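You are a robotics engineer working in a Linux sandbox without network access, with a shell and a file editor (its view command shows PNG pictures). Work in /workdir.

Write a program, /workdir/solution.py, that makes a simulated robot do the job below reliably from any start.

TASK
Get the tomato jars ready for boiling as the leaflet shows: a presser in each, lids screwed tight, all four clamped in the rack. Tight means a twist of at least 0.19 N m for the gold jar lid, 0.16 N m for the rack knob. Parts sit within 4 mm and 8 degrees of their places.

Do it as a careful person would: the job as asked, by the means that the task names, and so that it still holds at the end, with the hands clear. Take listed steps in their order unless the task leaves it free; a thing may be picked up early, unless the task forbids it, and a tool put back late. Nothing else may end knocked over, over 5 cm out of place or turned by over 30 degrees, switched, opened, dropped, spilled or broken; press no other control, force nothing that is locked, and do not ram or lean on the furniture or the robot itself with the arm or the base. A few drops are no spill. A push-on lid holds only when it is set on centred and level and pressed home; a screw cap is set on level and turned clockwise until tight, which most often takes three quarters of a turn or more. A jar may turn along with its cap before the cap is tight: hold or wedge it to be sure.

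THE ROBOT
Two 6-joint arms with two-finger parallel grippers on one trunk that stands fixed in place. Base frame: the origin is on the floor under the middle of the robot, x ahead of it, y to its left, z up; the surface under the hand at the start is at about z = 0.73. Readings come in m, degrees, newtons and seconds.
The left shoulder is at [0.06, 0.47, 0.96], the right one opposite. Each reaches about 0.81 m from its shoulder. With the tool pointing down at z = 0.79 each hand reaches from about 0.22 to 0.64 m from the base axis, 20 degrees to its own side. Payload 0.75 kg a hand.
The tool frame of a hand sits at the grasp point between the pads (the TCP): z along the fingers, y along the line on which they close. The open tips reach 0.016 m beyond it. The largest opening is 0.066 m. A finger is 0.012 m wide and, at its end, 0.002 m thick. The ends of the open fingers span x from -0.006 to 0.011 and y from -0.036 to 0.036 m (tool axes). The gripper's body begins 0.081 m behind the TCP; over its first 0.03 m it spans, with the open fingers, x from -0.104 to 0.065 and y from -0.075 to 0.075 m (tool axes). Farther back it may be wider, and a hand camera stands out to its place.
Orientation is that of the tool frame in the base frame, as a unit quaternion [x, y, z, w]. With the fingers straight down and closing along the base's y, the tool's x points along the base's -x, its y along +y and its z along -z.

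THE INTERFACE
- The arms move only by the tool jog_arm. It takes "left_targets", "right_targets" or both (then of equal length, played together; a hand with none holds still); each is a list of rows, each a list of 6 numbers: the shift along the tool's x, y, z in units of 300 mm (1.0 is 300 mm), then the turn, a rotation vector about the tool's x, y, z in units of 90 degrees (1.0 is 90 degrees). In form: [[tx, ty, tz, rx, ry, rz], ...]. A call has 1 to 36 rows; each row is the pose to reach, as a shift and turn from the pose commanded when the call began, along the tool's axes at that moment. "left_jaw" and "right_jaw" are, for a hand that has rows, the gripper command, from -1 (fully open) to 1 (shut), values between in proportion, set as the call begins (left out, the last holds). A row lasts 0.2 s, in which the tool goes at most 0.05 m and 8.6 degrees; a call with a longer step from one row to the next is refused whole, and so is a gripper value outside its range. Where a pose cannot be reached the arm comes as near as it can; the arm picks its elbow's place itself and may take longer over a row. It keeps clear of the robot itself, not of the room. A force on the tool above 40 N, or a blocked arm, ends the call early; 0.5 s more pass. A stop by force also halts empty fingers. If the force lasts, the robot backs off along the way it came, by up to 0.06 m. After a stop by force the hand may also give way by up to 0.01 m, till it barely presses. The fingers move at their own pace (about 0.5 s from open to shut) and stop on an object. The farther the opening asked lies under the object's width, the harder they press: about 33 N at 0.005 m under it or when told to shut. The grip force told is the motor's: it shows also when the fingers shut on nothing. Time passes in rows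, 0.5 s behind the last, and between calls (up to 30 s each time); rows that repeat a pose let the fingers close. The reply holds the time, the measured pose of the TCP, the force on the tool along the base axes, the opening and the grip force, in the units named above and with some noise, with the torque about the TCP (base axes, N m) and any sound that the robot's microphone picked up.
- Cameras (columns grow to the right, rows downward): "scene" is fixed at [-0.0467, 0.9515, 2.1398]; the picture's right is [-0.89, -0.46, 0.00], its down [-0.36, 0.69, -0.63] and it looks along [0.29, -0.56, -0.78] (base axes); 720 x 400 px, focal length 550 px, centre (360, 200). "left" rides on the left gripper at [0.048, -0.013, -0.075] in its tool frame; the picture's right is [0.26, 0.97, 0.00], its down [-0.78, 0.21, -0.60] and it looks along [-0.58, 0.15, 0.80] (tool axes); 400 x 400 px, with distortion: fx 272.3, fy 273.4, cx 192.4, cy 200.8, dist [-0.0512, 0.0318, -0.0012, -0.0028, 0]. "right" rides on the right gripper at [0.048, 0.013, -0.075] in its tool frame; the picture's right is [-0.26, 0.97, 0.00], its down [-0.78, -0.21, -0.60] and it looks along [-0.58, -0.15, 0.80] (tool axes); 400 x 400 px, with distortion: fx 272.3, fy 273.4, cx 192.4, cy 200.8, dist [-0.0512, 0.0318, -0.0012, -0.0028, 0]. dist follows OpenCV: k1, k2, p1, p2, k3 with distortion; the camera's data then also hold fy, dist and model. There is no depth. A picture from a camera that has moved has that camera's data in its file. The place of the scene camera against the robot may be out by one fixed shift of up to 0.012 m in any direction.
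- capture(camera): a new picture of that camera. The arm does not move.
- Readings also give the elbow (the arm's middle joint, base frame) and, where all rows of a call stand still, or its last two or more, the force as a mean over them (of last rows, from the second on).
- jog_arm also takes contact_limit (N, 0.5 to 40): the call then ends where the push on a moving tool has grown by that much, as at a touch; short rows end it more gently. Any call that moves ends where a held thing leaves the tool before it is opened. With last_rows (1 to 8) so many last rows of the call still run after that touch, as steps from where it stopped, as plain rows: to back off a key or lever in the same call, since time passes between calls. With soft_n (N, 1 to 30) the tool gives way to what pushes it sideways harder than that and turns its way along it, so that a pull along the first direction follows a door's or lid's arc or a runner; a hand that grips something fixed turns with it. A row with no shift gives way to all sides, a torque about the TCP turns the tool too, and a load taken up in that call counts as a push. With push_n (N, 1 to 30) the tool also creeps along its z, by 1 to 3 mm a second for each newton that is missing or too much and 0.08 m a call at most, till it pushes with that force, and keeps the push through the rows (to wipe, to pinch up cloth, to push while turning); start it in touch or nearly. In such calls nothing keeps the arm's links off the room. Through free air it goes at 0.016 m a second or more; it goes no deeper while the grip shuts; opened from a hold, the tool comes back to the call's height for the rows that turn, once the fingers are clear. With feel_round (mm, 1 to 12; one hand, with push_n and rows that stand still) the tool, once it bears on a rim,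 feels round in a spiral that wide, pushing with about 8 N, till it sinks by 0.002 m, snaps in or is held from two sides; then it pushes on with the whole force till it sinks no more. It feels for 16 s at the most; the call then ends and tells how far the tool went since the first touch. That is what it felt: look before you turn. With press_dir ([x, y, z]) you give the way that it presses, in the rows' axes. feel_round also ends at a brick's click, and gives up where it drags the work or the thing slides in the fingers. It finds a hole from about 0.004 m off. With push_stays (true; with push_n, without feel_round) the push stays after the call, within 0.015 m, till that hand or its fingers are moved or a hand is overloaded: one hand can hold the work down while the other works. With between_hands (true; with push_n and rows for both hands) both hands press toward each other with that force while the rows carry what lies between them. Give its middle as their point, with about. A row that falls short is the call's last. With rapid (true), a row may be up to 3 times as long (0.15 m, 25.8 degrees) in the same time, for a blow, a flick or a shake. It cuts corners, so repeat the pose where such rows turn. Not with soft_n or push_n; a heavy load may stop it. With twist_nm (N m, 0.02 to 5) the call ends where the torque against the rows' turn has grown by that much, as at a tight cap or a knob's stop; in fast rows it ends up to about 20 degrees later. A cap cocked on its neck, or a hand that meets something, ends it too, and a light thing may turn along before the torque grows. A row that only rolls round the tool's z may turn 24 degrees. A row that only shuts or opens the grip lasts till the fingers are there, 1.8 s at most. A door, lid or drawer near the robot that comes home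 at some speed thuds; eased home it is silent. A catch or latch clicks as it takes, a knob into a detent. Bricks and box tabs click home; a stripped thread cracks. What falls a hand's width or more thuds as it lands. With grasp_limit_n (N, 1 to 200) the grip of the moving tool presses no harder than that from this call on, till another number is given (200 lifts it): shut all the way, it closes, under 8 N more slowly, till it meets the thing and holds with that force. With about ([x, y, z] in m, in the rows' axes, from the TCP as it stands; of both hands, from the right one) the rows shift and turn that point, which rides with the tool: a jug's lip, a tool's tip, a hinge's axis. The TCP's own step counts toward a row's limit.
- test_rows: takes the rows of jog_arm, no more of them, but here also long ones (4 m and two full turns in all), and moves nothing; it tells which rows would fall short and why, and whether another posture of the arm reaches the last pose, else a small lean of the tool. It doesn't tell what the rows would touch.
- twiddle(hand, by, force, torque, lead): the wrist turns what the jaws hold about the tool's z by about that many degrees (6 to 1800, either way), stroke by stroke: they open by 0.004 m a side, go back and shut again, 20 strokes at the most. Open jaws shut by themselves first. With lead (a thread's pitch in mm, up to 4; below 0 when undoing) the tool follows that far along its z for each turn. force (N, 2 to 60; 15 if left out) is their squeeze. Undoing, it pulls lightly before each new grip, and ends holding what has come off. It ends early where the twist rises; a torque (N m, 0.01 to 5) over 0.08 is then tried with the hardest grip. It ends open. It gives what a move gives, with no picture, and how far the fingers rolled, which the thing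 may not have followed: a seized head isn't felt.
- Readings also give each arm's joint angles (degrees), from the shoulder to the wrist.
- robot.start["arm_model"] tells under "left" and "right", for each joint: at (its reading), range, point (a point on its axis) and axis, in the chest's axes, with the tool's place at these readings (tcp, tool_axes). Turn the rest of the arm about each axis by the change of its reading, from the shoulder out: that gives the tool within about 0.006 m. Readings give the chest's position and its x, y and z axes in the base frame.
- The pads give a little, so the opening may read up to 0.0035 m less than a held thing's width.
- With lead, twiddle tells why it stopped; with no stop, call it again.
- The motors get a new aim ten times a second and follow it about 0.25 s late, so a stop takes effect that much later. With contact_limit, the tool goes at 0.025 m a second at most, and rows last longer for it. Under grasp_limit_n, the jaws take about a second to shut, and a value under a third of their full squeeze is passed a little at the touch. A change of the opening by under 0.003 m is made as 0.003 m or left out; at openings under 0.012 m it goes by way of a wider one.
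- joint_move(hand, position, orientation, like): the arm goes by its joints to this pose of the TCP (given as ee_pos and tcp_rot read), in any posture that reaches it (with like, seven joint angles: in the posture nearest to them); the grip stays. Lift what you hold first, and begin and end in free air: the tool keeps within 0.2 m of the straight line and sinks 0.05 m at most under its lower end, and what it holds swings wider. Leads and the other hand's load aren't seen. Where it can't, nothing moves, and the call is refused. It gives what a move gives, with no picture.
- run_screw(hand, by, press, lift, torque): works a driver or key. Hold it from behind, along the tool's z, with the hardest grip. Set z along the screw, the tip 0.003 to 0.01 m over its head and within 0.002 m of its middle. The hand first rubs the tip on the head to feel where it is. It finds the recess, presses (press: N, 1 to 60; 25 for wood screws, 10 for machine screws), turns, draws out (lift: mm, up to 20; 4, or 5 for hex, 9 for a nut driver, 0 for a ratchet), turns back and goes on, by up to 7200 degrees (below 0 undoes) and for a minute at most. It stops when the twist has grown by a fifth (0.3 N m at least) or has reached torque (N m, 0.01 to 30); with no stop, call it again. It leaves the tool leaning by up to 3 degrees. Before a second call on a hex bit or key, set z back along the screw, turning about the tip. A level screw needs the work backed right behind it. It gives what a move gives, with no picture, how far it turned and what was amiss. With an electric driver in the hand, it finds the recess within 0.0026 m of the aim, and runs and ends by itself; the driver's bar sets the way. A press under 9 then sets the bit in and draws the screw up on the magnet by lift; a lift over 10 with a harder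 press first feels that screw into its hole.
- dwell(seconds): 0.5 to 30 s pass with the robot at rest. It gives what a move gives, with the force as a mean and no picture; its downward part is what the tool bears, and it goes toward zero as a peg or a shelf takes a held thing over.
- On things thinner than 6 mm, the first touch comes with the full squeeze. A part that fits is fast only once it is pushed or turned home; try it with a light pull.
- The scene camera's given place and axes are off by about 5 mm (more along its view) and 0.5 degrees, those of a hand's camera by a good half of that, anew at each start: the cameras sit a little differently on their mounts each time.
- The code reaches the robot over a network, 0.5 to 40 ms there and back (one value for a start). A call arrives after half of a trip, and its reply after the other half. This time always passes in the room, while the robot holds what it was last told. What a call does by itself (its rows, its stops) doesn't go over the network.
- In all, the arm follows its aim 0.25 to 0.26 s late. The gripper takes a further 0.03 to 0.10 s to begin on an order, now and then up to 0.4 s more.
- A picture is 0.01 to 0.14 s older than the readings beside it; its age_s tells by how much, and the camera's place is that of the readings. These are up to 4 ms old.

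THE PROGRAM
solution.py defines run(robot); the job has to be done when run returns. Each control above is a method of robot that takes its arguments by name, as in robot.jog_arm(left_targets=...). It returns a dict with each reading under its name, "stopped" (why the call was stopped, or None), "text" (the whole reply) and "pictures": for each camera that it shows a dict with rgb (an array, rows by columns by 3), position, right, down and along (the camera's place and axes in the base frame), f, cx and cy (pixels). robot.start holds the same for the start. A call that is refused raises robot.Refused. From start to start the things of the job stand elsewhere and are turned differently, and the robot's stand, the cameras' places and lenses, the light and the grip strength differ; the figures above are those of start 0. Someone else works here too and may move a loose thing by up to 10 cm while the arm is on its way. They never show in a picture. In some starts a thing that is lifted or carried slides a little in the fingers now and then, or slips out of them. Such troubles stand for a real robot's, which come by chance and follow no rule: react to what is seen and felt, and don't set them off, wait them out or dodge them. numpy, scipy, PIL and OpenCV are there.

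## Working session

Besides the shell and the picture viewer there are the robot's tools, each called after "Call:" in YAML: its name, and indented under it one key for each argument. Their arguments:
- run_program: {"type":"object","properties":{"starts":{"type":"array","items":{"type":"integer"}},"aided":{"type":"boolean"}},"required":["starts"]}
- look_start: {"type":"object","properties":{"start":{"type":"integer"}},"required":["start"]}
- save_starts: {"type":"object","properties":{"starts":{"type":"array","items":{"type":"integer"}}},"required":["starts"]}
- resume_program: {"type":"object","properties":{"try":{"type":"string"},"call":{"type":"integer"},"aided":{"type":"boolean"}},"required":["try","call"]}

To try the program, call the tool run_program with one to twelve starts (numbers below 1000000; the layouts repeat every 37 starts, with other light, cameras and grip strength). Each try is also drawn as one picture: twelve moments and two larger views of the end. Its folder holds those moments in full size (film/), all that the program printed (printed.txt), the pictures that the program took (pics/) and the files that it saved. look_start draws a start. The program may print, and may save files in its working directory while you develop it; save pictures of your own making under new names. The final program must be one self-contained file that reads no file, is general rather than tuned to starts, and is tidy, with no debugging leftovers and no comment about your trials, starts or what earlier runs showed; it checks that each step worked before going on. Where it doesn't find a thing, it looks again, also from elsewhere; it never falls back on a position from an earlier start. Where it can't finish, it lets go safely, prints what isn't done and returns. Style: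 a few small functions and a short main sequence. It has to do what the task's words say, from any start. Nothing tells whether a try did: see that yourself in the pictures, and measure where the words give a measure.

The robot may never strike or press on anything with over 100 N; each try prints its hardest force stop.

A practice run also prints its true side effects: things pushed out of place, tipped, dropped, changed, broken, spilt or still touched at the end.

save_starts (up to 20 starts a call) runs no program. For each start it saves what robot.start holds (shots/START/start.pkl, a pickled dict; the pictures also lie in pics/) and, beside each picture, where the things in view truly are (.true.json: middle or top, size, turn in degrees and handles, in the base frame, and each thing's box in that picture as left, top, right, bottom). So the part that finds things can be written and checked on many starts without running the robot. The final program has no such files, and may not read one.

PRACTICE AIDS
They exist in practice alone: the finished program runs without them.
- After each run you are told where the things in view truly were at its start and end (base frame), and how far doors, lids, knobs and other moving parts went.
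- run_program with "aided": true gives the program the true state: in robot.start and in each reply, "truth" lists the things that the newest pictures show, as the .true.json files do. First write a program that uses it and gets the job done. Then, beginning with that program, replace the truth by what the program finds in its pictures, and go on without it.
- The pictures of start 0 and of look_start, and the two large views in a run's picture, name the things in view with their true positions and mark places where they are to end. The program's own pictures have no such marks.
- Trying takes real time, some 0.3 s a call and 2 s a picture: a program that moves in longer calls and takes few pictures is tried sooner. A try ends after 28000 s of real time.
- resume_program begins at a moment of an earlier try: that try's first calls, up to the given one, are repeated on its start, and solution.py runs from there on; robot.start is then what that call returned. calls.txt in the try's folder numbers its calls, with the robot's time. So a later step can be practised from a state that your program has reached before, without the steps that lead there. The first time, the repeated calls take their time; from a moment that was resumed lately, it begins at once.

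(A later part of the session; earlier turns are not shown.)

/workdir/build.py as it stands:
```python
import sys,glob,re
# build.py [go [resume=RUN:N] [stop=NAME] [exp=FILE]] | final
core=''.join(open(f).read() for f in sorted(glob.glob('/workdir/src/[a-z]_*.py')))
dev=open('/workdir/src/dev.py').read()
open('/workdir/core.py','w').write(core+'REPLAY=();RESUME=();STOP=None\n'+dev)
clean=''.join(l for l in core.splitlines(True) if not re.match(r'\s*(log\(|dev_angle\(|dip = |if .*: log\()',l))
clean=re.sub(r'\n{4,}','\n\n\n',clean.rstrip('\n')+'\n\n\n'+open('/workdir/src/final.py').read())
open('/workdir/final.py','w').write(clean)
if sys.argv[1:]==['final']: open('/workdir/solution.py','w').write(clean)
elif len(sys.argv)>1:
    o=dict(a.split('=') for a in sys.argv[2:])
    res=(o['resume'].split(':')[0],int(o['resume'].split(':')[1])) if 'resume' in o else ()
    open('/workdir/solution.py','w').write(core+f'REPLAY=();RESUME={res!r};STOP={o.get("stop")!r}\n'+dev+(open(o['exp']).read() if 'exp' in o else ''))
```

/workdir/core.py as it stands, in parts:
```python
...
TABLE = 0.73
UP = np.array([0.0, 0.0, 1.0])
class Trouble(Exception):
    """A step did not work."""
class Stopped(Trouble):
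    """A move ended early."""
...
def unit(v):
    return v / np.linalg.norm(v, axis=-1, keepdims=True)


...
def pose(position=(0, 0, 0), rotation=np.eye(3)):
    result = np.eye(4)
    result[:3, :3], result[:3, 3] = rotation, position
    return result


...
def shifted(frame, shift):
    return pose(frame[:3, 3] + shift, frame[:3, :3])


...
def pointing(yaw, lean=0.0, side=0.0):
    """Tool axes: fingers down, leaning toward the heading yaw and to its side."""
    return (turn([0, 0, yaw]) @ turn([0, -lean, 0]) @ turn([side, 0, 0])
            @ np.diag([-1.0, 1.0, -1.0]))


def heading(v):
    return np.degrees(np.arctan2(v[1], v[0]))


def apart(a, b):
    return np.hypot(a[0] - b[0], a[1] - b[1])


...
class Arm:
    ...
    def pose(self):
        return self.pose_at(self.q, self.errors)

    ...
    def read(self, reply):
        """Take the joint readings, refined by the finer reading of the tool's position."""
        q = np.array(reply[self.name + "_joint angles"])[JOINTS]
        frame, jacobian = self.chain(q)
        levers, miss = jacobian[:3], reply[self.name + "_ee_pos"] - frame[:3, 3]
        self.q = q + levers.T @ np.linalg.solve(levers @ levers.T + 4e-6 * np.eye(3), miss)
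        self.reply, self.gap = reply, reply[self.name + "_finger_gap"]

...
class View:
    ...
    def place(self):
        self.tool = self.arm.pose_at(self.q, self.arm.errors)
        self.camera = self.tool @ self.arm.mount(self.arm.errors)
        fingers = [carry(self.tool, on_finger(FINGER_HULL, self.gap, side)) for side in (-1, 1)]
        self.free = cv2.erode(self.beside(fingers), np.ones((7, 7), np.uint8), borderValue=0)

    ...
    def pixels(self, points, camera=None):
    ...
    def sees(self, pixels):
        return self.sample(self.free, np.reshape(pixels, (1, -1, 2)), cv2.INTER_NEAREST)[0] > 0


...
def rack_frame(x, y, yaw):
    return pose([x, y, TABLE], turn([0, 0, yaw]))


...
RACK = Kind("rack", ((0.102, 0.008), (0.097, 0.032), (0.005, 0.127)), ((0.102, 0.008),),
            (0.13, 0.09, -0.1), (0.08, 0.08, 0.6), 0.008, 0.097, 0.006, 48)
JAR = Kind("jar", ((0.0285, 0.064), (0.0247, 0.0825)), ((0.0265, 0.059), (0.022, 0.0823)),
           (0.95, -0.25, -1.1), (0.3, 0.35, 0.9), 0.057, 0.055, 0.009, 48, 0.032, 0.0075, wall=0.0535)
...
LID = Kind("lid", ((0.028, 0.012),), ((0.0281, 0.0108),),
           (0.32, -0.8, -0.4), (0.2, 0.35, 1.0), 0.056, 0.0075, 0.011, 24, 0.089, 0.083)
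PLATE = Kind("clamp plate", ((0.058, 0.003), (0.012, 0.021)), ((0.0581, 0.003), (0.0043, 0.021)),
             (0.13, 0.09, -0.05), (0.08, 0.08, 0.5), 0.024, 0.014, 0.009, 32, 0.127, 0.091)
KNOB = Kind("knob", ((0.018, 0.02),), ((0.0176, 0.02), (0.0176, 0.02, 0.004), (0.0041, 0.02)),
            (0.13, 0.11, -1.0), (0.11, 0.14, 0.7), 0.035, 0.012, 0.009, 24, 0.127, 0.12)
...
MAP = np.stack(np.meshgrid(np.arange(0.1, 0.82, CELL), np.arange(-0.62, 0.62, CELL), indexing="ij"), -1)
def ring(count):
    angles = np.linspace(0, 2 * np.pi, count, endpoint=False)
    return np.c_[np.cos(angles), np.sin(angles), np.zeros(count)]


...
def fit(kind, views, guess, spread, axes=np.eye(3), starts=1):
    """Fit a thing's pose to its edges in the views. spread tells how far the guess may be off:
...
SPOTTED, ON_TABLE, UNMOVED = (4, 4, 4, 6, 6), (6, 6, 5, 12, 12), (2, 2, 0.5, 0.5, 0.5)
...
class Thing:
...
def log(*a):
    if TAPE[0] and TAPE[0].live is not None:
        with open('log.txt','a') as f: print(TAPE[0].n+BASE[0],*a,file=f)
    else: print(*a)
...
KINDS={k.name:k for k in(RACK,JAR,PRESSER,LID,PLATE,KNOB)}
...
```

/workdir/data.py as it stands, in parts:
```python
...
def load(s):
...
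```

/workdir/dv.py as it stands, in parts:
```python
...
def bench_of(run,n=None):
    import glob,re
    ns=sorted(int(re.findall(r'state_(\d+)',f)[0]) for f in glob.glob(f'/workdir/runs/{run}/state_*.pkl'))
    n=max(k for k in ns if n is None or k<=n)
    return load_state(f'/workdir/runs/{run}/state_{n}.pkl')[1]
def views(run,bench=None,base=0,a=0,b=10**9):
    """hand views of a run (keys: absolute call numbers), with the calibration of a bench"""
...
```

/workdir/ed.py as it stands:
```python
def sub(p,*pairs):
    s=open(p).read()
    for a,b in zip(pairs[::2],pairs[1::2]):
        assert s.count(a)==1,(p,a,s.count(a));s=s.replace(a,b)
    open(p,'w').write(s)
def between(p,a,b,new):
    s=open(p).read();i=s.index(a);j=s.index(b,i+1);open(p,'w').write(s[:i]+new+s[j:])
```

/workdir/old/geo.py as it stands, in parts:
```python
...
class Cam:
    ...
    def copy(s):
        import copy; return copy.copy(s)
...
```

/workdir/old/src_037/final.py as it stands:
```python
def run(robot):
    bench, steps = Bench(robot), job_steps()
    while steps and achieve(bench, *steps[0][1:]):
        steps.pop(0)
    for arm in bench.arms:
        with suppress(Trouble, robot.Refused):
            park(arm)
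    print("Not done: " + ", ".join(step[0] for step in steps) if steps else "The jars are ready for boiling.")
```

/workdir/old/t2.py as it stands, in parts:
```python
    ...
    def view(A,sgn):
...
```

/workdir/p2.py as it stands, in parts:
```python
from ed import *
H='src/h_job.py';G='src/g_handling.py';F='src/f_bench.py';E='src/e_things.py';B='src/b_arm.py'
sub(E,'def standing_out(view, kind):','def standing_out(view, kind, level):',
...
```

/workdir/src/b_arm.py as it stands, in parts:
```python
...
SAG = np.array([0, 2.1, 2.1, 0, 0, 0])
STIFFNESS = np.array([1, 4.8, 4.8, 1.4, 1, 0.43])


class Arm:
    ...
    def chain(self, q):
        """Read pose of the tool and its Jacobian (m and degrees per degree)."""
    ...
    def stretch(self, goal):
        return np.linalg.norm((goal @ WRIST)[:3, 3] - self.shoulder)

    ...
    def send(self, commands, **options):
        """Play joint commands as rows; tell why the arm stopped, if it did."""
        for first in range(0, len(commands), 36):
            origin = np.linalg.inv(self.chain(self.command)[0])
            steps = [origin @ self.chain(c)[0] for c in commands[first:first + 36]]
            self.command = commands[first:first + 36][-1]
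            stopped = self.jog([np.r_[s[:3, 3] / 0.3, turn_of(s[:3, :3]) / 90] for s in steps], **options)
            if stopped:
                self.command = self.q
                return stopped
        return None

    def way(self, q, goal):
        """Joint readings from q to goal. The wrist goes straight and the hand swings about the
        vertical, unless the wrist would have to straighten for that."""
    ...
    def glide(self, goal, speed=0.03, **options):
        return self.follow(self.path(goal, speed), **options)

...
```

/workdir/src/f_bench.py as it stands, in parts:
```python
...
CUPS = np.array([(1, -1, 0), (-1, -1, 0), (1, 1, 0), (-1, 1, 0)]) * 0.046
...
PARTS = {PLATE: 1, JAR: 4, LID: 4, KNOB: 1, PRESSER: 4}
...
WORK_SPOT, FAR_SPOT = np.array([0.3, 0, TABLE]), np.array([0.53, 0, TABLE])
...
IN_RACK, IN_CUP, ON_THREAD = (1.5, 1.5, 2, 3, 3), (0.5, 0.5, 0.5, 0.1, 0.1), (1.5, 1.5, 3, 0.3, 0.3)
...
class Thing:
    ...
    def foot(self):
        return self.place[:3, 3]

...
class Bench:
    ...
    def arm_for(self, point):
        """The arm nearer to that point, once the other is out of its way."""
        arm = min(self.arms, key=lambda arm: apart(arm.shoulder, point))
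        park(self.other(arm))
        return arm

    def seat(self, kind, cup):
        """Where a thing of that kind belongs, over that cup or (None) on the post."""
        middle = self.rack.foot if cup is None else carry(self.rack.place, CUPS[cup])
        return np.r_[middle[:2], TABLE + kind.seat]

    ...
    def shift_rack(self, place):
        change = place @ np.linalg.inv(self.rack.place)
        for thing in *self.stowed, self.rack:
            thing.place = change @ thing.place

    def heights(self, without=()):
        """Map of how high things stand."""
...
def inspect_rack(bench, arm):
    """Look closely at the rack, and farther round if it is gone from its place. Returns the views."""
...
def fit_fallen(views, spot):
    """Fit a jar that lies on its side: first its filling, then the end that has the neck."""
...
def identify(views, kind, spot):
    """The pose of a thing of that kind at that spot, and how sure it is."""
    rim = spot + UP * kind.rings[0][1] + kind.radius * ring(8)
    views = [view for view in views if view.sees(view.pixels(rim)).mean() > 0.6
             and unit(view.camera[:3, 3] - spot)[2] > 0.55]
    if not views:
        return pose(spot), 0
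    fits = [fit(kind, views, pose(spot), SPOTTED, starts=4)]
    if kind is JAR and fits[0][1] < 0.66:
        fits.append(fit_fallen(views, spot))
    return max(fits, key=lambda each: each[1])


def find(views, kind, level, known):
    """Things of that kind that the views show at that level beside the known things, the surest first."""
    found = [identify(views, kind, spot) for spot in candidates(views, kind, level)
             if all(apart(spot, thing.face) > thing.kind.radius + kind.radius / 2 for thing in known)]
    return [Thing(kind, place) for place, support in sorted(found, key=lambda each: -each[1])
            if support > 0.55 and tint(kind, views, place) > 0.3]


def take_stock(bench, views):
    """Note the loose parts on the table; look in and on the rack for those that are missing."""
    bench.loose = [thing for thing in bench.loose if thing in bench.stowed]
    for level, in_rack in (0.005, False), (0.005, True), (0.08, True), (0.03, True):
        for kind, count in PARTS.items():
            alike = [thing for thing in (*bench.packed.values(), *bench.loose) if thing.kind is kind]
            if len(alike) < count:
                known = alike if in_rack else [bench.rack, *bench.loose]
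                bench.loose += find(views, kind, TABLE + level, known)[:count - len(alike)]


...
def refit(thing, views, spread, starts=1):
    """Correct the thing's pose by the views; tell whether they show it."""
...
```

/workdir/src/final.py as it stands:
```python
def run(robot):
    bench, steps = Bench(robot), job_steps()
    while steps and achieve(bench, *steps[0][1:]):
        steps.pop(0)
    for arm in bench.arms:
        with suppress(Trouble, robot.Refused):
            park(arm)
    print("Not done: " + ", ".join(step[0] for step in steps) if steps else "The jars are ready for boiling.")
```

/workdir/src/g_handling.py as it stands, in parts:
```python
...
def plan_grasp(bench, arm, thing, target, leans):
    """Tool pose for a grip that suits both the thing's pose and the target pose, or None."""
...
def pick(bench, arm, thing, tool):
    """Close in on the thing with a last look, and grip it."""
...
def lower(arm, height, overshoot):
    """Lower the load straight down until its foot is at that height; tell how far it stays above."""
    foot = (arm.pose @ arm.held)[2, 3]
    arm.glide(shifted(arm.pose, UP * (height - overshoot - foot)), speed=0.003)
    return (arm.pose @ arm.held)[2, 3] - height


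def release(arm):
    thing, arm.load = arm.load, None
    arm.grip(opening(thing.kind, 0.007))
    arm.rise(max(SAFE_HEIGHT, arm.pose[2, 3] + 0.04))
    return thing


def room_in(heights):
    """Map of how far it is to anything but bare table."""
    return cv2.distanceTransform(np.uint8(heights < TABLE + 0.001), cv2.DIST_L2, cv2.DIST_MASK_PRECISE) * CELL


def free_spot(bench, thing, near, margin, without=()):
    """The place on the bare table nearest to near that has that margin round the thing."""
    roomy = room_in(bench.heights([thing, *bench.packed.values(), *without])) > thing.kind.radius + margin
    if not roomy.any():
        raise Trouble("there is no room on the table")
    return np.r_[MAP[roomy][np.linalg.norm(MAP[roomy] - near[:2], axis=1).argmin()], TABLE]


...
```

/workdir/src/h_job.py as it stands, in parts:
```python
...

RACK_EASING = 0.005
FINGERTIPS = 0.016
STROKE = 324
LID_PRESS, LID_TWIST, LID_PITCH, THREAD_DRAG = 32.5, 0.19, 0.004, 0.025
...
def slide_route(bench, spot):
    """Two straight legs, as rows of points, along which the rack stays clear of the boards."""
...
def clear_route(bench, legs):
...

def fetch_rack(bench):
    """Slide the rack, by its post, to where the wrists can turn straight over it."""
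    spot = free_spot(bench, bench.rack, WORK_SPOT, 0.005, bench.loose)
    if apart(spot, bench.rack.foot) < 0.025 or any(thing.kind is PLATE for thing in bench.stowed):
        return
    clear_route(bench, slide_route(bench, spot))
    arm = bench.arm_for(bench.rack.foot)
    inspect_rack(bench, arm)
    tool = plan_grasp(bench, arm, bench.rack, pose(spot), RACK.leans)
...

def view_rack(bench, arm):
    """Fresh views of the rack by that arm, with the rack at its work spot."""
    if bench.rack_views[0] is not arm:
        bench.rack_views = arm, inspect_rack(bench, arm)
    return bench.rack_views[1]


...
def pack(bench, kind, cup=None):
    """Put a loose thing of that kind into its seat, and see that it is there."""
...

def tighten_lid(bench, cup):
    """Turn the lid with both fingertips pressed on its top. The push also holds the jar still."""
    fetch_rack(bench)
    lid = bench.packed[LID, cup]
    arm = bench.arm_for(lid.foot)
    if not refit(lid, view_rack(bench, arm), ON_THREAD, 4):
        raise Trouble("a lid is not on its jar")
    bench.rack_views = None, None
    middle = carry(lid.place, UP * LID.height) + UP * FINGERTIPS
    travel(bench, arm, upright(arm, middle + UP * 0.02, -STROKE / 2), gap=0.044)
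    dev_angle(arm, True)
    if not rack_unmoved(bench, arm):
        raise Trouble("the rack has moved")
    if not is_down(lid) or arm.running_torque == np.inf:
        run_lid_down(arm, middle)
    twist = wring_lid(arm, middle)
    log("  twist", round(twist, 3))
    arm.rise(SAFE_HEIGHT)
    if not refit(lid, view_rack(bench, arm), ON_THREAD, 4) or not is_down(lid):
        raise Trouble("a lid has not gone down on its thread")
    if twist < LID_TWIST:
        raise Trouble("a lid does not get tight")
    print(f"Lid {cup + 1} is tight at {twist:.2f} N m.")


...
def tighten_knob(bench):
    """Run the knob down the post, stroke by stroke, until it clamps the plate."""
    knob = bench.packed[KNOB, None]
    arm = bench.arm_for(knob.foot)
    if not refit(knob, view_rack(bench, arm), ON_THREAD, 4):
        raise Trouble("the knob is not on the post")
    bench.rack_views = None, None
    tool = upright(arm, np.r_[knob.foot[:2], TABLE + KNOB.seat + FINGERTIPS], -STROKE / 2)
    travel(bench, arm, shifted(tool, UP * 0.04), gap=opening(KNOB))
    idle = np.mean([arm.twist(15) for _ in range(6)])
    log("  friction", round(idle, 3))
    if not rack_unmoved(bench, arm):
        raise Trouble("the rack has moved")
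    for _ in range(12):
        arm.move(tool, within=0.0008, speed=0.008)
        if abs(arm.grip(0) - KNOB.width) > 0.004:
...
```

```bash
cd /workdir && cat > t79.py <<'E'
from dv import *
import re,time
R=pickle.load(open('v/r78.pkl','rb'))
def usable(views,kind,spot):
    rim = spot + UP * kind.rings[0][1] + kind.radius * ring(8)
    return [view for view in views if view.sees(view.pixels(rim)).mean() > 0.6 and unit(view.camera[:3, 3] - spot)[2] > 0.55]
for run,O in R:
    O=[o for o in O if (o[0]=='jar' and (o[2]<.74)) or (o[0]=='presser' and not o[1] and o[2]>.55 and o[4]>.3)]
    if not O: continue
    L=open(f'runs/{run}/log.txt').read()
    a,e=int(re.search(r'(\d+) == survey',L)[1]),int(re.search(r'(\d+) survey \[',L)[1]);b=bench_of(run,e);vs=list(views(run,b,0,a+1,e).values())[:16]
    for o in O:
        k=KINDS[o[0]];c=o[-1];u=usable(vs,k,c);res=[]
        for sp,n in((SPOTTED,4),(SPOTTED,16),(ON_TABLE,8),(ON_TABLE,16)):
            p,s=fit(k,u,pose(c),sp,starts=n);res.append('%.2f/%.0f'%(s,Thing(k,p).tilt))
        print(run,o[0],o[1],c[:2]*1000,len(u),res,'tint %.2f'%o[4])
E
OMP_NUM_THREADS=1 timeout 570 python t79.py; grep -m3 "fit jar \[66" runs/046_start49/log.txt
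```

```text
044_start45 jar True [622. 310.] 5 ['0.70/1', '0.70/1', '0.70/1', '0.71/1'] tint 0.92
044_start45 jar True [528. 256.] 4 ['0.71/0', '0.72/0', '0.72/0', '0.72/0'] tint 0.93
044_start45 jar True [612. 196.] 4 ['0.74/1', '0.74/1', '0.74/1', '0.74/1'] tint 0.90
044_start45 jar True [700. 280.] 4 ['0.72/2', '0.72/2', '0.73/2', '0.74/2'] tint 0.88
044_start45 presser False [776.  62.] 4 ['0.55/21', '0.58/21', '0.56/25', '0.56/25'] tint 0.80
044_start51 jar True [600. 312.] 6 ['0.71/1', '0.72/1', '0.71/1', '0.72/1'] tint 0.91
044_start51 jar True [720. 218.] 3 ['0.63/5', '0.70/14', '0.71/15', '0.72/15'] tint 0.82
044_start51 presser False [756. 104.] 4 ['0.57/8', '0.57/8', '0.57/8', '0.57/8'] tint 0.64
044_start57 jar True [480.  84.] 7 ['0.72/1', '0.72/1', '0.72/1', '0.72/1'] tint 0.92
044_start57 jar True [564. 168.] 6 ['0.71/0', '0.71/0', '0.71/0', '0.71/0'] tint 0.95
044_start57 jar True [614.  66.] 4 ['0.73/1', '0.73/1', '0.73/1', '0.73/1'] tint 0.93
044_start57 jar True [532. 266.] 4 ['0.64/3', '0.64/2', '0.63/3', '0.64/3'] tint 0.93
044_start59 presser False [770.  94.] 4 ['0.57/6', '0.57/6', '0.57/6', '0.57/6'] tint 0.48
044_start7 jar True [496. 254.] 4 ['0.73/2', '0.73/2', '0.73/2', '0.73/2'] tint 0.96
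044_start7 jar True [462.  86.] 7 ['0.72/1', '0.72/1', '0.72/1', '0.72/1'] tint 0.90
044_start7 presser False [698.  24.] 3 ['0.56/12', '0.57/12', '0.58/20', '0.58/20'] tint 0.87
045_start41 jar False [612. 432.] 2 ['0.44/15', '0.47/12', '0.46/14', '0.46/14'] tint 0.66
045_start43 presser False [708.  80.] 4 ['0.55/11', '0.55/11', '0.60/32', '0.60/32'] tint 0.91
045_start46 presser False [ 274. -466.] 1 ['0.56/19', '0.57/19', '0.67/30', '0.67/30'] tint 0.33
045_start54 jar False [672. 482.] 2 ['0.45/6', '0.45/6', '0.45/17', '0.47/11'] tint 0.47
046_start38 presser False [ 454. -520.] 1 ['0.65/21', '0.67/21', '0.67/21', '0.68/22'] tint 0.36
046_start38 presser False [ 490. -518.] 1 ['0.57/2', '0.59/12', '0.59/23', '0.60/20'] tint 0.34
046_start38 presser False [762.  98.] 4 ['0.55/6', '0.56/7', '0.61/28', '0.61/28'] tint 0.75
046_start39 presser False [760.  56.] 4 ['0.59/8', '0.60/8', '0.60/10', '0.60/10'] tint 0.55
046_start41 jar False [612. 432.] 2 ['0.44/15', '0.47/12', '0.46/14', '0.45/9'] tint 0.67
046_start47 jar False [616. 434.] 2 ['0.44/12', '0.43/12', '0.48/14', '0.48/14'] tint 0.65
046_start49 jar True [478. 180.] 5 ['0.74/0', '0.74/0', '0.73/1', '0.73/0'] tint 0.95
046_start49 jar True [594. 158.] 6 ['0.74/2', '0.74/2', '0.74/2', '0.74/2'] tint 0.93
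046_start49 jar True [530. 316.] 3 ['0.74/1', '0.74/1', '0.74/1', '0.74/1'] tint 0.96
046_start49 jar True [666. 274.] 4 ['0.55/3', '0.71/15', '0.71/15', '0.72/15'] tint 0.90
046_start54 jar True [574. 250.] 3 ['0.73/1', '0.73/1', '0.73/1', '0.73/1'] tint 0.95
046_start54 jar False [674. 484.] 2 ['0.44/4', '0.45/4', '0.45/16', '0.45/16'] tint 0.66
```

```bash
cd /workdir && grep -n "lag\b" src/h_job.py; grep -n "WORK_SPOT" src/*.py; cat > t80.py <<'E'
from core import *
log=pickle.load(open('runs/046_start38/log.pkl','rb'))
print([k for k in log[1030][2] if 'reach' in k], log[1030][2]['stopped'])
print(log[1029][2]['text'])
E
python t80.py
```

```text
52:        lag = (leg[-1] - (arm.pose @ arm.held)[:3, 3]) * [1, 1, 0]
53:        if bench.stowed and not stopped and 0.015 < np.linalg.norm(lag) < 0.05:
54:            stopped = arm.glide(shifted(grip, leg[-1] + 0.8 * lag), speed=0.005)
src/f_bench.py:10:WORK_SPOT, FAR_SPOT = np.array([0.3, 0, TABLE]), np.array([0.53, 0, TABLE])
src/f_bench.py:122:    goal = viewpoint(arm, WORK_SPOT, pointing(90 * arm.mirror, 25), 0.46)
src/g_handling.py:159:    return free_spot(bench, thing, WORK_SPOT - [0, 0.27 * arm.mirror, 0], 0.035)
src/h_job.py:37:    spot = free_spot(bench, bench.rack, WORK_SPOT, 0.005, bench.loose)
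['left hand out of reach, approached as far as the arm can'] None
time: 1960.5
left_ee_pos: [0.2279, 0.0147, 0.8401]
left_tcp_rot: [-0.706, 0.708, -0.021, 0.018]
left_ft_force: [1.1, -5.3, 33.5]
left_mean force: [1.26, -4.84, 32.61]
left_torque: [0.12, 0.06, 0.12]
left_finger_gap: 0.0439
left_grip_force: 0.0
left_joint angles: [71.0, 33.3, 0.0, 84.2, -3.3, 61.2, 162.3]
left_elbow: [0.1299, 0.2671, 1.178]
right_ee_pos: [0.2994, -0.2689, 0.998]
right_tcp_rot: [-0.683, 0.696, 0.152, 0.16]
right_ft_force: [2.5, 1.0, 0.3]
right_mean force: [2.28, 1.44, 0.4]
right_torque: [-0.12, 0.05, 0.01]
right_finger_gap: 0.0658
right_grip_force: 0.0
right_joint angles: [26.0, -15.8, 0.0, 122.6, 25.2, 63.0, -72.6]
right_elbow: [0.038, -0.4811, 1.2649]
left joints allow a turn about the tool's z of: [0.0, 0.0]
chest position: [-0.0001, -0.0001, 0.96]
chest axes: [[1.0, 0.0, 0.0002], [0.0, 1.0, 0.0], [-0.0002, 0.0, 1.0]]
stops so far: 2, the hardest at 44 N
```

```bash
cd /workdir && cat > p7.py <<'E'
from ed import *
sub('src/b_arm.py',
'STIFFNESS = np.array([1, 4.8, 4.8, 1.4, 1, 0.43])\n','STIFFNESS = np.array([1, 4.8, 4.8, 1.4, 1, 0.43])\nOUT_OF_REACH = "out of reach"\n',
'''            origin = np.linalg.inv(self.chain(self.command)[0])
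''','''            origin, lead = np.linalg.inv(self.chain(self.command)[0]), self.command - self.q
''',
'''                self.command = self.q
                return stopped
''','''                self.command = self.q
                return stopped
            if OUT_OF_REACH in self.reply["text"]:
                self.command = self.q + lead
                return OUT_OF_REACH
''',
'''            if stopped:
                raise Stopped(f"the {self.name} arm was stopped: {stopped}")
''','''            if stopped == OUT_OF_REACH:
                break
            if stopped:
                raise Stopped(f"the {self.name} arm was stopped: {stopped}")
''')
sub('src/f_bench.py',
'''        fits.append(fit_fallen(views, spot))
''','''        fits += [fit(JAR, views, pose(spot), ON_TABLE, starts=24), fit_fallen(views, spot)]
''',
'''    for level, in_rack in (0.005, False), (0.005, True), (0.08, True), (0.03, True):
        for kind, count in PARTS.items():
            alike = [thing for thing in (*bench.packed.values(), *bench.loose) if thing.kind is kind]
            if len(alike) < count:
                known = alike if in_rack else [bench.rack, *bench.loose]
                bench.loose += find(views, kind, TABLE + level, known)[:count - len(alike)]
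''','''    searches = [(kind, 0.005, False) for kind in PARTS]
    searches += [(kind, level, True) for kind in PARTS for level in (kind.seat, 0.005, 0.09, 0.03)]
    for kind, level, in_rack in searches:
        alike = [thing for thing in (*bench.packed.values(), *bench.loose) if thing.kind is kind]
        if len(alike) < PARTS[kind]:
            known = alike if in_rack else [bench.rack, *bench.loose]
            bench.loose += find(views, kind, TABLE + level, known)[:PARTS[kind] - len(alike)]
''')
sub('src/g_handling.py',
'''def free_spot(bench, thing, near, margin, without=()):
    """The place on the bare table nearest to near that has that margin round the thing."""
    roomy = room_in(bench.heights([thing, *bench.packed.values(), *without])) > thing.kind.radius + margin
''','''def free_spot(bench, thing, near, margin, without=(), ahead=0):
    """The place on the bare table nearest to near, and at least that far ahead, with that margin round the thing."""
    room = room_in(bench.heights([thing, *bench.packed.values(), *without]))
    roomy = (room > thing.kind.radius + margin) & (MAP[..., 0] > ahead)
''')
between('src/h_job.py','def fetch_rack(','def view_rack(','''def work_spot(bench):
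    """Where the wrists can turn straight over every cup, and whether the rack stands there."""
    nearest = TURNING_ROOM + np.max(CUPS @ bench.rack.place[0, :3])
    spot = free_spot(bench, bench.rack, WORK_SPOT, 0.005, bench.loose, nearest + 0.015)
    margin = 0 if bench.packed else 0.005
    return spot, apart(spot, bench.rack.foot) < 0.025 - margin and bench.rack.foot[0] > nearest + margin


def drag_rack(bench, arm, goal, point, within):
    """Go to goal with the rack's post in the fingers, and on until the rack is that near the point."""
    for _ in range(3):
        stopped = arm.glide(goal, speed=0.01)
        bench.shift_rack(pose(np.r_[(arm.pose @ arm.held)[:2, 3], TABLE], bench.rack.place[:3, :3]))
        log("  slid", point * 1000, (arm.pose @ arm.held)[:3, 3] * 1000, arm.reply[arm.name + "_ft_force"])
        if stopped or not within < apart(bench.rack.foot, point) < 0.045:
            break
        goal = shifted(arm.pose, 0.8 * (point - bench.rack.foot))
    if stopped or apart(bench.rack.foot, point) > 0.025:
        raise Trouble("the rack does not slide")


def fetch_rack(bench):
    """Slide the rack, by its post, to its work spot."""
    spot, there = work_spot(bench)
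    if there or any(thing.kind is PLATE for thing in bench.stowed):
        return
    clear_route(bench, slide_route(bench, spot))
    arm = bench.arm_for(bench.rack.foot)
    inspect_rack(bench, arm)
    tool = plan_grasp(bench, arm, bench.rack, pose(spot), RACK.leans)
    if tool is None:
        if bench.packed:
            return
        raise Trouble("the rack cannot be gripped where it is")
    pick(bench, arm, bench.rack, tool)
    grip = shifted(arm.pose, UP * RACK_EASING - bench.rack.foot)
    for leg, within in zip(slide_route(bench, spot), (0.015, 0.007)):
        drag_rack(bench, arm, shifted(grip, leg[-1]), leg[-1], within)
    lower(arm, TABLE, 0)
    release(arm)
    bench.rack_views = arm, inspect_rack(bench, arm)
    if not work_spot(bench)[1]:
        raise Trouble("the rack is not where it was slid to")


''')
sub('src/h_job.py','RACK_EASING = 0.005\n','RACK_EASING = 0.005\nTURNING_ROOM = 0.238  # nearer to the robot than this, a rolling hand would meet its body\n',
'''def tighten_lid(bench, cup):
    """Turn the lid with both fingertips pressed on its top. The push also holds the jar still."""
    fetch_rack(bench)
    lid = bench.packed[LID, cup]
    arm = bench.arm_for(lid.foot)
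    if not refit(lid, view_rack(bench, arm), ON_THREAD, 4):
        raise Trouble("a lid is not on its jar")
    bench.rack_views = None, None
''','''def on_thread(bench, kind, cup=None):
    """The lid or knob that sits ready to be screwed down, and the arm for that."""
    if (kind, cup) not in bench.packed:
        pack(bench, kind, cup)
    fetch_rack(bench)
    thing = bench.packed[kind, cup]
    arm = bench.arm_for(thing.foot)
    if not refit(thing, view_rack(bench, arm), ON_THREAD, 8):
        del bench.packed[kind, cup]
        raise Trouble(f"a {kind.name} is no longer on its thread")
    bench.rack_views = None, None
    return thing, arm


def tighten_lid(bench, cup):
    """Turn the lid with both fingertips pressed on its top. The push also holds the jar still."""
    lid, arm = on_thread(bench, LID, cup)
''',
'''    knob = bench.packed[KNOB, None]
    arm = bench.arm_for(knob.foot)
    if not refit(knob, view_rack(bench, arm), ON_THREAD, 4):
        raise Trouble("the knob is not on the post")
    bench.rack_views = None, None
''','''    knob, arm = on_thread(bench, KNOB)
''')
E
python p7.py && python build.py && cat > t81.py <<'E'
from dv import *
import glob,re
seen=set()
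for d in sorted(glob.glob('runs/0[34]*'),reverse=True):
    run=d.split('/')[1];lay=int(run.split('start')[1])%37
    if lay in seen or run<'037': continue
    try:
        L=open(d+'/log.txt').read();e=int(re.search(r'(\d+) survey \[',L)[1]);b=bench_of(run,e);b.ground.shape
    except Exception: continue
    seen.add(lay);out=[];y0=heading(b.rack.place[:3,0])
    for yaw in(y0,20,45):
        b.shift_rack(rack_frame(*b.rack.foot[:2],yaw));s=work_spot(b)[0];b2=copy.copy(b);b2.rack=Thing(RACK,rack_frame(*s[:2],yaw))
        st=0
        for c in range(4):
            p=b2.seat(LID,c)+UP*.05;a=min(b.arms,key=lambda a:apart(a.shoulder,p));st=max(st,a.stretch(pose(p,pointing(0))))
        out.append((round(yaw),np.int32(s[:2]*1000).tolist(),round(float(st),3)))
    print(run,out)
E
python t81.py
```

```text
046_start54 [(-4, [304, 0], 0.527), (20, [312, 0], 0.551), (45, [320, 0], 0.579)]
046_start49 [(0, [300, 0], 0.521), (20, [312, 0], 0.55), (45, [320, 0], 0.58)]
046_start47 [(2, [302, 0], 0.524), (20, [312, 0], 0.55), (45, [320, 0], 0.579)]
046_start41 [(0, [300, 0], 0.521), (20, [312, 0], 0.55), (45, [320, 0], 0.58)]
046_start39 [(1, [300, 0], 0.522), (20, [312, 0], 0.55), (45, [320, 0], 0.58)]
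046_start38 [(-2, [302, 0], 0.525), (20, [312, 0], 0.55), (45, [320, 0], 0.58)]
045_start46 [(0, [300, 46], 0.558), (20, [312, 56], 0.548), (45, [320, 62], 0.544)]
045_start43 [(-2, [302, -31], 0.55), (20, [312, -41], 0.542), (45, [320, -45], 0.543)]
045_start37 [(-3, [302, 0], 0.526), (20, [312, 0], 0.55), (45, [320, -1], 0.578)]
044_start7 [(0, [300, -47], 0.557), (20, [312, -55], 0.552), (45, [320, -59], 0.541)]
044_start63 [(6, [304, 0], 0.53), (20, [312, 0], 0.55), (45, [320, -1], 0.579)]
044_start59 [(0, [300, 0], 0.521), (20, [312, 0], 0.55), (45, [320, 0], 0.579)]
044_start57 [(-2, [302, -29], 0.548), (20, [312, -39], 0.539), (45, [320, -45], 0.543)]
044_start53 [(-6, [304, 0], 0.529), (20, [312, 0], 0.551), (45, [320, 0], 0.58)]
044_start51 [(0, [300, 0], 0.522), (20, [312, 0], 0.55), (45, [320, 0], 0.578)]
044_start45 [(-7, [306, 0], 0.532), (20, [312, 0], 0.549), (45, [320, 0], 0.58)]
044_start42 [(-2, [302, 0], 0.524), (20, [312, 0], 0.549), (45, [320, 0], 0.58)]
042_start25 [(-2, [302, 0], 0.525), (20, [312, 0], 0.55), (45, [320, 0], 0.58)]
042_start24 [(0, [300, 0], 0.522), (20, [312, 0], 0.55), (45, [320, 0], 0.58)]
042_start21 [(1, [300, 0], 0.522), (20, [312, 0], 0.55), (45, [320, 0], 0.58)]
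040_start3 [(-1, [300, 0], 0.523), (20, [312, 0], 0.55), (45, [320, 0], 0.581)]
040_start23 [(1, [300, 0], 0.521), (20, [312, 0], 0.549), (45, [320, 0], 0.579)]
040_start19 [(1, [300, 0], 0.522), (20, [312, 0], 0.55), (45, [320, 0], 0.579)]
040_start18 [(0, [300, -37], 0.553), (20, [312, -49], 0.549), (45, [320, -53], 0.538)]
040_start15 [(2, [302, 0], 0.525), (20, [312, 0], 0.551), (45, [320, 0], 0.581)]
040_start13 [(0, [304, 0], 0.523), (20, [312, 0], 0.549), (45, [320, 0], 0.58)]
040_start11 [(-3, [302, 0], 0.525), (20, [312, -1], 0.549), (45, [320, -7], 0.574)]
```

```bash
cd /workdir && python build.py go exp=e16.py && python -m pyflakes final.py 2>&1 | head; python -c "import ast;ast.parse(open('solution.py').read())"
```

```text
python3.13: No module named pyflakes
```

Call:
run_program:
  starts: [38,39,49,82,44,55]
  aided: true

```text
start 38: the program ran to its end; ended at 2488 s after 1340 calls; force stops 2, the hardest at 42 N; side effects: none; picture: runs/048_start38/film.png
truly, at the start (base frame, m): boiling rack middle [0.517, -0.003, 0.794], turned -92.0 degrees; small tomato jar middle [0.525, 0.18, 0.779], turned -90.0 degrees; jar presser middle [0.454, 0.229, 0.746], turned -73.0 degrees; small tomato jar middle [0.613, 0.165, 0.779], turned 123.0 degrees; jar presser middle [0.335, 0.232, 0.738], turned 27.0 degrees; small tomato jar middle [0.603, 0.303, 0.779], turned -25.0 degrees; jar presser middle [0.44, 0.317, 0.746], turned 72.0 degrees; small tomato jar middle [0.689, 0.309, 0.779], turned 174.0 degrees; jar presser middle [0.334, 0.369, 0.738], turned -146.0 degrees; clamp plate middle [0.644, -0.2, 0.748], turned -90.0 degrees; gold jar lid middle [0.455, -0.17, 0.744], turned -90.0 degrees; gold jar lid middle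 [0.431, -0.333, 0.744], turned -139.0 degrees; gold jar lid middle [0.633, -0.331, 0.744], turned -10.0 degrees; gold jar lid middle [0.535, -0.234, 0.744], turned 19.0 degrees; rack knob middle [0.515, -0.34, 0.748], turned -90.0 degrees; tomato jar board middle [0.565, 0.265, 0.734], turned -90.0 degrees
truly, at the end (base frame, m): boiling rack middle [0.38, 0.011, 0.794], turned -119.0 degrees; small tomato jar middle [0.397, -0.051, 0.778], turned 22.0 degrees; small tomato jar middle [0.442, 0.03, 0.778], turned -68.0 degrees; small tomato jar middle [0.317, -0.007, 0.778], turned 106.0 degrees; small tomato jar middle [0.362, 0.073, 0.778], turned -39.0 degrees; clamp plate middle [0.38, 0.011, 0.832], turned -55.0 degrees; gold jar lid middle [0.317, -0.007, 0.815], turned 154.0 degrees; gold jar lid middle [0.397, -0.051, 0.815], turned 130.0 degrees; gold jar lid middle [0.362, 0.073, 0.815], turned -89.0 degrees; gold jar lid middle [0.442, 0.03, 0.815], turned -85.0 degrees; rack knob middle [0.51, -0.033, 0.74], turned -143.0 degrees; tomato jar board middle [0.565, 0.265, 0.734], turned -90.0 degrees; jar lid board middle [0.565, -0.255, 0.734], turned -90.0 degrees
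TEST shifted 3 [ 0.62 74.51  0.  ]
Trouble: the rack has moved
Lid 1 is tight at 0.27 N m.
Lid 2 is tight at 0.31 N m.
Lid 3 is tight at 0.31 N m.
Lid 4 is tight at 0.28 N m.
TEST shifted 18 [ 63.82 -11.12   0.  ]
TEST shifted 20 [ 58.96 -16.2    0.  ]
Trouble: a knob is no longer on its thread
Trouble: the right arm does not get where it should
Trouble: the right arm was stopped: stopped in row 3 (right hand): the force on the tool passed its limit at 42 N (the readings are from after the stop); the commanded pose is now the measured one
Trouble: the right arm does not get where it should
Trouble: the right arm does not get where it should
Trouble: the right arm does not get where it should
Not done: tightening the knob

start 39: the program ran to its end; ended at 2499 s after 1327 calls; force stops 1, the hardest at 40 N; side effects: none; picture: runs/048_start39/film.png
truly, at the start (base frame, m): boiling rack middle [0.53, -0.045, 0.794], turned -90.0 degrees; small tomato jar middle [0.525, 0.13, 0.779], turned -90.0 degrees; jar presser middle [0.57, 0.316, 0.746], turned 134.0 degrees; small tomato jar middle [0.571, 0.237, 0.779], turned 10.0 degrees; jar presser middle [0.32, 0.317, 0.738], turned 122.0 degrees; small tomato jar middle [0.668, 0.117, 0.779], turned 80.0 degrees; jar presser middle [0.35, 0.186, 0.738], turned -10.0 degrees; small tomato jar middle [0.677, 0.211, 0.779], turned 128.0 degrees; jar presser middle [0.452, 0.317, 0.746], turned -90.0 degrees; clamp plate middle [0.646, -0.222, 0.748], turned 94.0 degrees; gold jar lid middle [0.455, -0.22, 0.744], turned -90.0 degrees; gold jar lid middle [0.449, -0.372, 0.744], turned 106.0 degrees; gold jar lid middle [0.525, -0.193, 0.744], turned -91.0 degrees; gold jar lid middle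 [0.541, -0.31, 0.744], turned -90.0 degrees; rack knob middle [0.515, -0.39, 0.748], turned -90.0 degrees; jar lid board middle [0.565, -0.305, 0.734], turned -90.0 degrees
truly, at the end (base frame, m): boiling rack middle [0.31, -0.036, 0.794], turned -102.0 degrees; small tomato jar middle [0.255, -0.073, 0.778], turned 154.0 degrees; small tomato jar middle [0.346, -0.09, 0.778], turned -49.0 degrees; small tomato jar middle [0.274, 0.017, 0.778], turned -178.0 degrees; small tomato jar middle [0.366, -0.001, 0.778], turned -50.0 degrees; jar presser middle [0.365, -0.001, 0.807], turned 128.0 degrees; clamp plate middle [0.311, -0.037, 0.832], turned 143.0 degrees; gold jar lid middle [0.255, -0.073, 0.815], turned -171.0 degrees; gold jar lid middle [0.346, -0.09, 0.815], turned 42.0 degrees; gold jar lid middle [0.274, 0.017, 0.815], turned 167.0 degrees; gold jar lid middle [0.366, -0.001, 0.815], turned -154.0 degrees; rack knob middle [0.31, -0.036, 0.852], turned -26.0 degrees; tomato jar board middle [0.565, 0.215, 0.734], turned -90.0 degrees; jar lid board middle [0.565, -0.305, 0.734], turned -90.0 degrees
TEST shifted 6 [ -8.28 -90.64   0.  ]
Trouble: the rack has moved
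TEST shifted 13 [ 12.73 -38.36   0.  ]
Trouble: the rack has moved
Lid 1 is tight at 0.30 N m.
Lid 2 is tight at 0.29 N m.
Lid 3 is tight at 0.26 N m.
Lid 4 is tight at 0.27 N m.
TEST shifted 20 [ 12.01 -48.25   0.  ]
Trouble: the rack has moved
The knob is tight at 0.62 N m.

start 49: the program ran to its end; ended at 2319 s after 1250 calls; force stops 0; side effects: none; picture: runs/048_start49/film.png
truly, at the start (base frame, m): boiling rack middle [0.48, 0.005, 0.794], turned -90.0 degrees; small tomato jar middle [0.475, 0.18, 0.779], turned -90.0 degrees; jar presser middle [0.402, 0.163, 0.746], turned -90.0 degrees; small tomato jar middle [0.67, 0.277, 0.776], turned -9.0 degrees; jar presser middle [0.377, 0.255, 0.746], turned -179.0 degrees; small tomato jar middle [0.591, 0.159, 0.779], turned -108.0 degrees; jar presser middle [0.298, 0.256, 0.738], turned 97.0 degrees; small tomato jar middle [0.527, 0.319, 0.779], turned -146.0 degrees; jar presser middle [0.28, 0.381, 0.738], turned -6.0 degrees; clamp plate middle [0.594, -0.2, 0.748], turned -90.0 degrees; gold jar lid middle [0.383, -0.364, 0.743], turned 41.0 degrees; gold jar lid middle [0.361, -0.253, 0.742], turned 4.0 degrees; gold jar lid middle [0.487, -0.17, 0.744], turned -90.0 degrees; gold jar lid middle [0.542, -0.38, 0.744], turned -172.0 degrees; tomato jar board middle [0.515, 0.265, 0.734], turned -90.0 degrees; jar lid board middle [0.515, -0.255, 0.734], turned -90.0 degrees
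truly, at the end (base frame, m): boiling rack middle [0.304, 0.007, 0.794], turned -80.0 degrees; small tomato jar middle [0.268, -0.046, 0.778], turned 99.0 degrees; small tomato jar middle [0.253, 0.044, 0.778], turned 146.0 degrees; small tomato jar middle [0.343, 0.06, 0.778], turned 87.0 degrees; small tomato jar middle [0.357, -0.03, 0.778], turned -105.0 degrees; clamp plate middle [0.305, 0.007, 0.832], turned -158.0 degrees; gold jar lid middle [0.357, -0.03, 0.815], turned 22.0 degrees; gold jar lid middle [0.268, -0.046, 0.815], turned -78.0 degrees; gold jar lid middle [0.253, 0.044, 0.815], turned -149.0 degrees; gold jar lid middle [0.343, 0.06, 0.815], turned 129.0 degrees; rack knob middle [0.304, 0.007, 0.852], turned -33.0 degrees; tomato jar board middle [0.515, 0.265, 0.734], turned -90.0 degrees; jar lid board middle [0.515, -0.255, 0.734], turned -90.0 degrees
TEST shifted 7 [ 4.89 55.86  0.  ]
Trouble: the rack has moved
Lid 1 is tight at 0.31 N m.
Lid 2 is tight at 0.27 N m.
Lid 3 is tight at 0.25 N m.
Lid 4 is tight at 0.26 N m.
TEST shifted 18 [ -5.97 -45.25   0.  ]
TEST shifted 19 [15.24 47.03  0.  ]
Trouble: the rack has moved
The knob is tight at 0.26 N m.

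start 82: the program ran to its end; ended at 2798 s after 1477 calls; force stops 0; side effects: none; picture: runs/048_start82/film.png
truly, at the start (base frame, m): boiling rack middle [0.533, -0.042, 0.794], turned -90.0 degrees; small tomato jar middle [0.613, 0.315, 0.779], turned -84.0 degrees; jar presser middle [0.533, 0.172, 0.746], turned 95.0 degrees; small tomato jar middle [0.521, 0.256, 0.779], turned -105.0 degrees; jar presser middle [0.35, 0.316, 0.738], turned -38.0 degrees; small tomato jar middle [0.603, 0.199, 0.779], turned 96.0 degrees; jar presser middle [0.439, 0.218, 0.746], turned 94.0 degrees; small tomato jar middle [0.694, 0.284, 0.779], turned 178.0 degrees; jar presser middle [0.345, 0.207, 0.738], turned -28.0 degrees; clamp plate middle [0.65, -0.276, 0.748], turned -94.0 degrees; gold jar lid middle [0.463, -0.234, 0.744], turned -94.0 degrees; gold jar lid middle [0.421, -0.332, 0.743], turned -171.0 degrees; gold jar lid middle [0.589, -0.417, 0.744], turned -56.0 degrees; gold jar lid middle [0.538, -0.32, 0.744], turned 41.0 degrees; rack knob middle [0.516, -0.399, 0.748], turned -6.0 degrees; tomato jar board middle [0.565, 0.215, 0.734], turned -90.0 degrees
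truly, at the end (base frame, m): boiling rack middle [0.293, -0.077, 0.794], turned -113.0 degrees; small tomato jar middle [0.233, -0.101, 0.778], turned 90.0 degrees; jar presser middle [0.272, -0.017, 0.807], turned -71.0 degrees; small tomato jar middle [0.317, -0.137, 0.778], turned -71.0 degrees; small tomato jar middle [0.355, -0.053, 0.778], turned -65.0 degrees; jar presser middle [0.356, -0.053, 0.807], turned -45.0 degrees; small tomato jar middle [0.27, -0.017, 0.778], turned -32.0 degrees; jar presser middle [0.234, -0.1, 0.807], turned 163.0 degrees; clamp plate middle [0.294, -0.078, 0.832], turned -41.0 degrees; gold jar lid middle [0.233, -0.101, 0.815], turned 156.0 degrees; gold jar lid middle [0.317, -0.137, 0.815], turned 122.0 degrees; gold jar lid middle [0.27, -0.017, 0.815], turned -99.0 degrees; gold jar lid middle [0.355, -0.053, 0.815], turned -17.0 degrees; rack knob middle [0.293, -0.077, 0.852], turned 47.0 degrees; tomato jar board middle [0.565, 0.215, 0.734], turned -90.0 degrees; jar lid board middle [0.567, -0.326, 0.734], turned -94.0 degrees
Trouble: the rack does not slide
TEST shifted 7 [ 43.18 -36.24   0.  ]
Trouble: the rack has moved
TEST shifted 14 [31.55 28.32  0.  ]
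Trouble: the rack has moved
Trouble: the rack does not slide
Trouble: the rack is not where it was slid to
Lid 1 is tight at 0.24 N m.
Lid 2 is tight at 0.21 N m.
Lid 3 is tight at 0.26 N m.
Lid 4 is tight at 0.21 N m.
TEST shifted 19 [-11.46 -88.05   0.  ]
Trouble: the rack has moved
The knob is tight at 0.31 N m.

start 44: the program ran to its end; ended at 2399 s after 1270 calls; force stops 0; side effects: none; picture: runs/048_start44/film.png
truly, at the start (base frame, m): boiling rack middle [0.42, -0.098, 0.794], turned 180.0 degrees; small tomato jar middle [0.464, 0.08, 0.779], turned -90.0 degrees; jar presser middle [0.373, 0.067, 0.746], turned -143.0 degrees; small tomato jar middle [0.5, 0.251, 0.779], turned 179.0 degrees; jar presser middle [0.391, 0.131, 0.746], turned -90.0 degrees; small tomato jar middle [0.578, 0.07, 0.779], turned 56.0 degrees; jar presser middle [0.278, 0.279, 0.738], turned -92.0 degrees; small tomato jar middle [0.602, 0.201, 0.779], turned -17.0 degrees; jar presser middle [0.273, 0.17, 0.738], turned -64.0 degrees; clamp plate middle [0.594, -0.3, 0.748], turned -90.0 degrees; gold jar lid middle [0.405, -0.27, 0.744], turned -90.0 degrees; gold jar lid middle [0.262, -0.326, 0.736], turned -141.0 degrees; gold jar lid middle [0.487, -0.27, 0.744], turned -90.0 degrees; gold jar lid middle [0.536, -0.456, 0.744], turned 169.0 degrees; rack knob middle [0.465, -0.44, 0.748], turned -90.0 degrees; tomato jar board middle [0.504, 0.165, 0.734], turned -90.0 degrees
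truly, at the end (base frame, m): boiling rack middle [0.315, -0.109, 0.794], turned -166.0 degrees; small tomato jar middle [0.28, -0.166, 0.778], turned 163.0 degrees; jar presser middle [0.259, -0.076, 0.807], turned 115.0 degrees; small tomato jar middle [0.37, -0.144, 0.778], turned 66.0 degrees; jar presser middle [0.349, -0.054, 0.807], turned 132.0 degrees; small tomato jar middle [0.259, -0.076, 0.778], turned -21.0 degrees; small tomato jar middle [0.349, -0.055, 0.778], turned 172.0 degrees; clamp plate middle [0.315, -0.11, 0.832], turned -53.0 degrees; gold jar lid middle [0.28, -0.166, 0.815], turned 164.0 degrees; gold jar lid middle [0.37, -0.144, 0.815], turned 50.0 degrees; gold jar lid middle [0.349, -0.055, 0.815], turned -172.0 degrees; gold jar lid middle [0.259, -0.076, 0.815], turned 136.0 degrees; rack knob middle [0.315, -0.109, 0.852], turned 3.0 degrees; tomato jar board middle [0.504, 0.165, 0.734], turned -90.0 degrees; jar lid board middle [0.515, -0.355, 0.734], turned -90.0 degrees; orange t-shirt middle [0.627, 0.458, 0.767], its own corners (two of the hem, then the upper outer ends) [[0.559, 0.456, 0.738], [0.615, 0.46, 0.737], [0.659, 0.363, 0.737], [0.572, 0.535, 0.737]], the middle of its top edge [0.73, 0.447, 0.738], 21% lying open
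TEST shifted 5 [ 24.15 -52.65   0.  ]
Trouble: the rack has moved
TEST shifted 14 [ 23.61 -32.84   0.  ]
Trouble: the rack has moved
Lid 1 is tight at 0.23 N m.
Lid 2 is tight at 0.26 N m.
Lid 3 is tight at 0.28 N m.
Lid 4 is tight at 0.29 N m.
TEST shifted 20 [ 16.76 -53.43   0.  ]
Trouble: the rack has moved
The knob is tight at 0.28 N m.

start 55: the program ran to its end; ended at 2492 s after 1349 calls; force stops 0; side effects: none; picture: runs/048_start55/film.png
truly, at the start (base frame, m): boiling rack middle [0.48, -0.095, 0.794], turned -90.0 degrees; small tomato jar middle [0.47, 0.057, 0.779], turned -9.0 degrees; jar presser middle [0.382, 0.097, 0.746], turned 159.0 degrees; small tomato jar middle [0.475, 0.18, 0.779], turned -90.0 degrees; jar presser middle [0.313, 0.29, 0.738], turned 56.0 degrees; small tomato jar middle [0.565, 0.08, 0.779], turned -90.0 degrees; jar presser middle [0.407, 0.231, 0.746], turned -88.0 degrees; small tomato jar middle [0.604, 0.17, 0.779], turned -69.0 degrees; jar presser middle [0.332, 0.209, 0.738], turned -65.0 degrees; clamp plate middle [0.593, -0.29, 0.748], turned -88.0 degrees; gold jar lid middle [0.38, -0.463, 0.742], turned -136.0 degrees; gold jar lid middle [0.363, -0.363, 0.742], turned 113.0 degrees; gold jar lid middle [0.485, -0.264, 0.744], turned -88.0 degrees; gold jar lid middle [0.558, -0.419, 0.744], turned -100.0 degrees; rack knob middle [0.47, -0.435, 0.748], turned -88.0 degrees; tomato jar board middle [0.515, 0.165, 0.734], turned -90.0 degrees
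truly, at the end (base frame, m): boiling rack middle [0.305, -0.115, 0.794], turned -86.0 degrees; small tomato jar middle [0.262, -0.165, 0.778], turned -145.0 degrees; jar presser middle [0.254, -0.07, 0.807], turned -25.0 degrees; small tomato jar middle [0.354, -0.157, 0.778], turned 15.0 degrees; small tomato jar middle [0.255, -0.071, 0.778], turned 63.0 degrees; jar presser middle [0.349, -0.064, 0.807], turned 135.0 degrees; small tomato jar middle [0.348, -0.065, 0.778], turned 131.0 degrees; clamp plate middle [0.304, -0.115, 0.832], turned -32.0 degrees; gold jar lid middle [0.354, -0.157, 0.815], turned -160.0 degrees; gold jar lid middle [0.262, -0.165, 0.815], turned -1.0 degrees; gold jar lid middle [0.348, -0.065, 0.815], turned -169.0 degrees; gold jar lid middle [0.255, -0.071, 0.815], turned 161.0 degrees; rack knob middle [0.305, -0.115, 0.852], turned -39.0 degrees; jar lid board middle [0.516, -0.348, 0.734], turned -88.0 degrees; tomato jar board middle [0.515, 0.165, 0.734], turned -90.0 degrees; orange t-shirt middle [0.627, 0.458, 0.767], its own corners (two of the hem, then the upper outer ends) [[0.559, 0.456, 0.738], [0.615, 0.46, 0.737], [0.659, 0.363, 0.737], [0.572, 0.535, 0.737]], the middle of its top edge [0.73, 0.447, 0.738], 21% lying open
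TEST shifted 10 [  3.22 -77.49   0.  ]
Trouble: the rack does not slide
Trouble: a lid is no longer where it was
Lid 1 is tight at 0.25 N m.
Lid 2 is tight at 0.31 N m.
Lid 3 is tight at 0.27 N m.
Lid 4 is tight at 0.31 N m.
TEST shifted 18 [ -1.63 -47.77   0.  ]
TEST shifted 19 [ 24.48 -51.32   0.  ]
Trouble: the rack has moved
The knob is tight at 0.40 N m.
```

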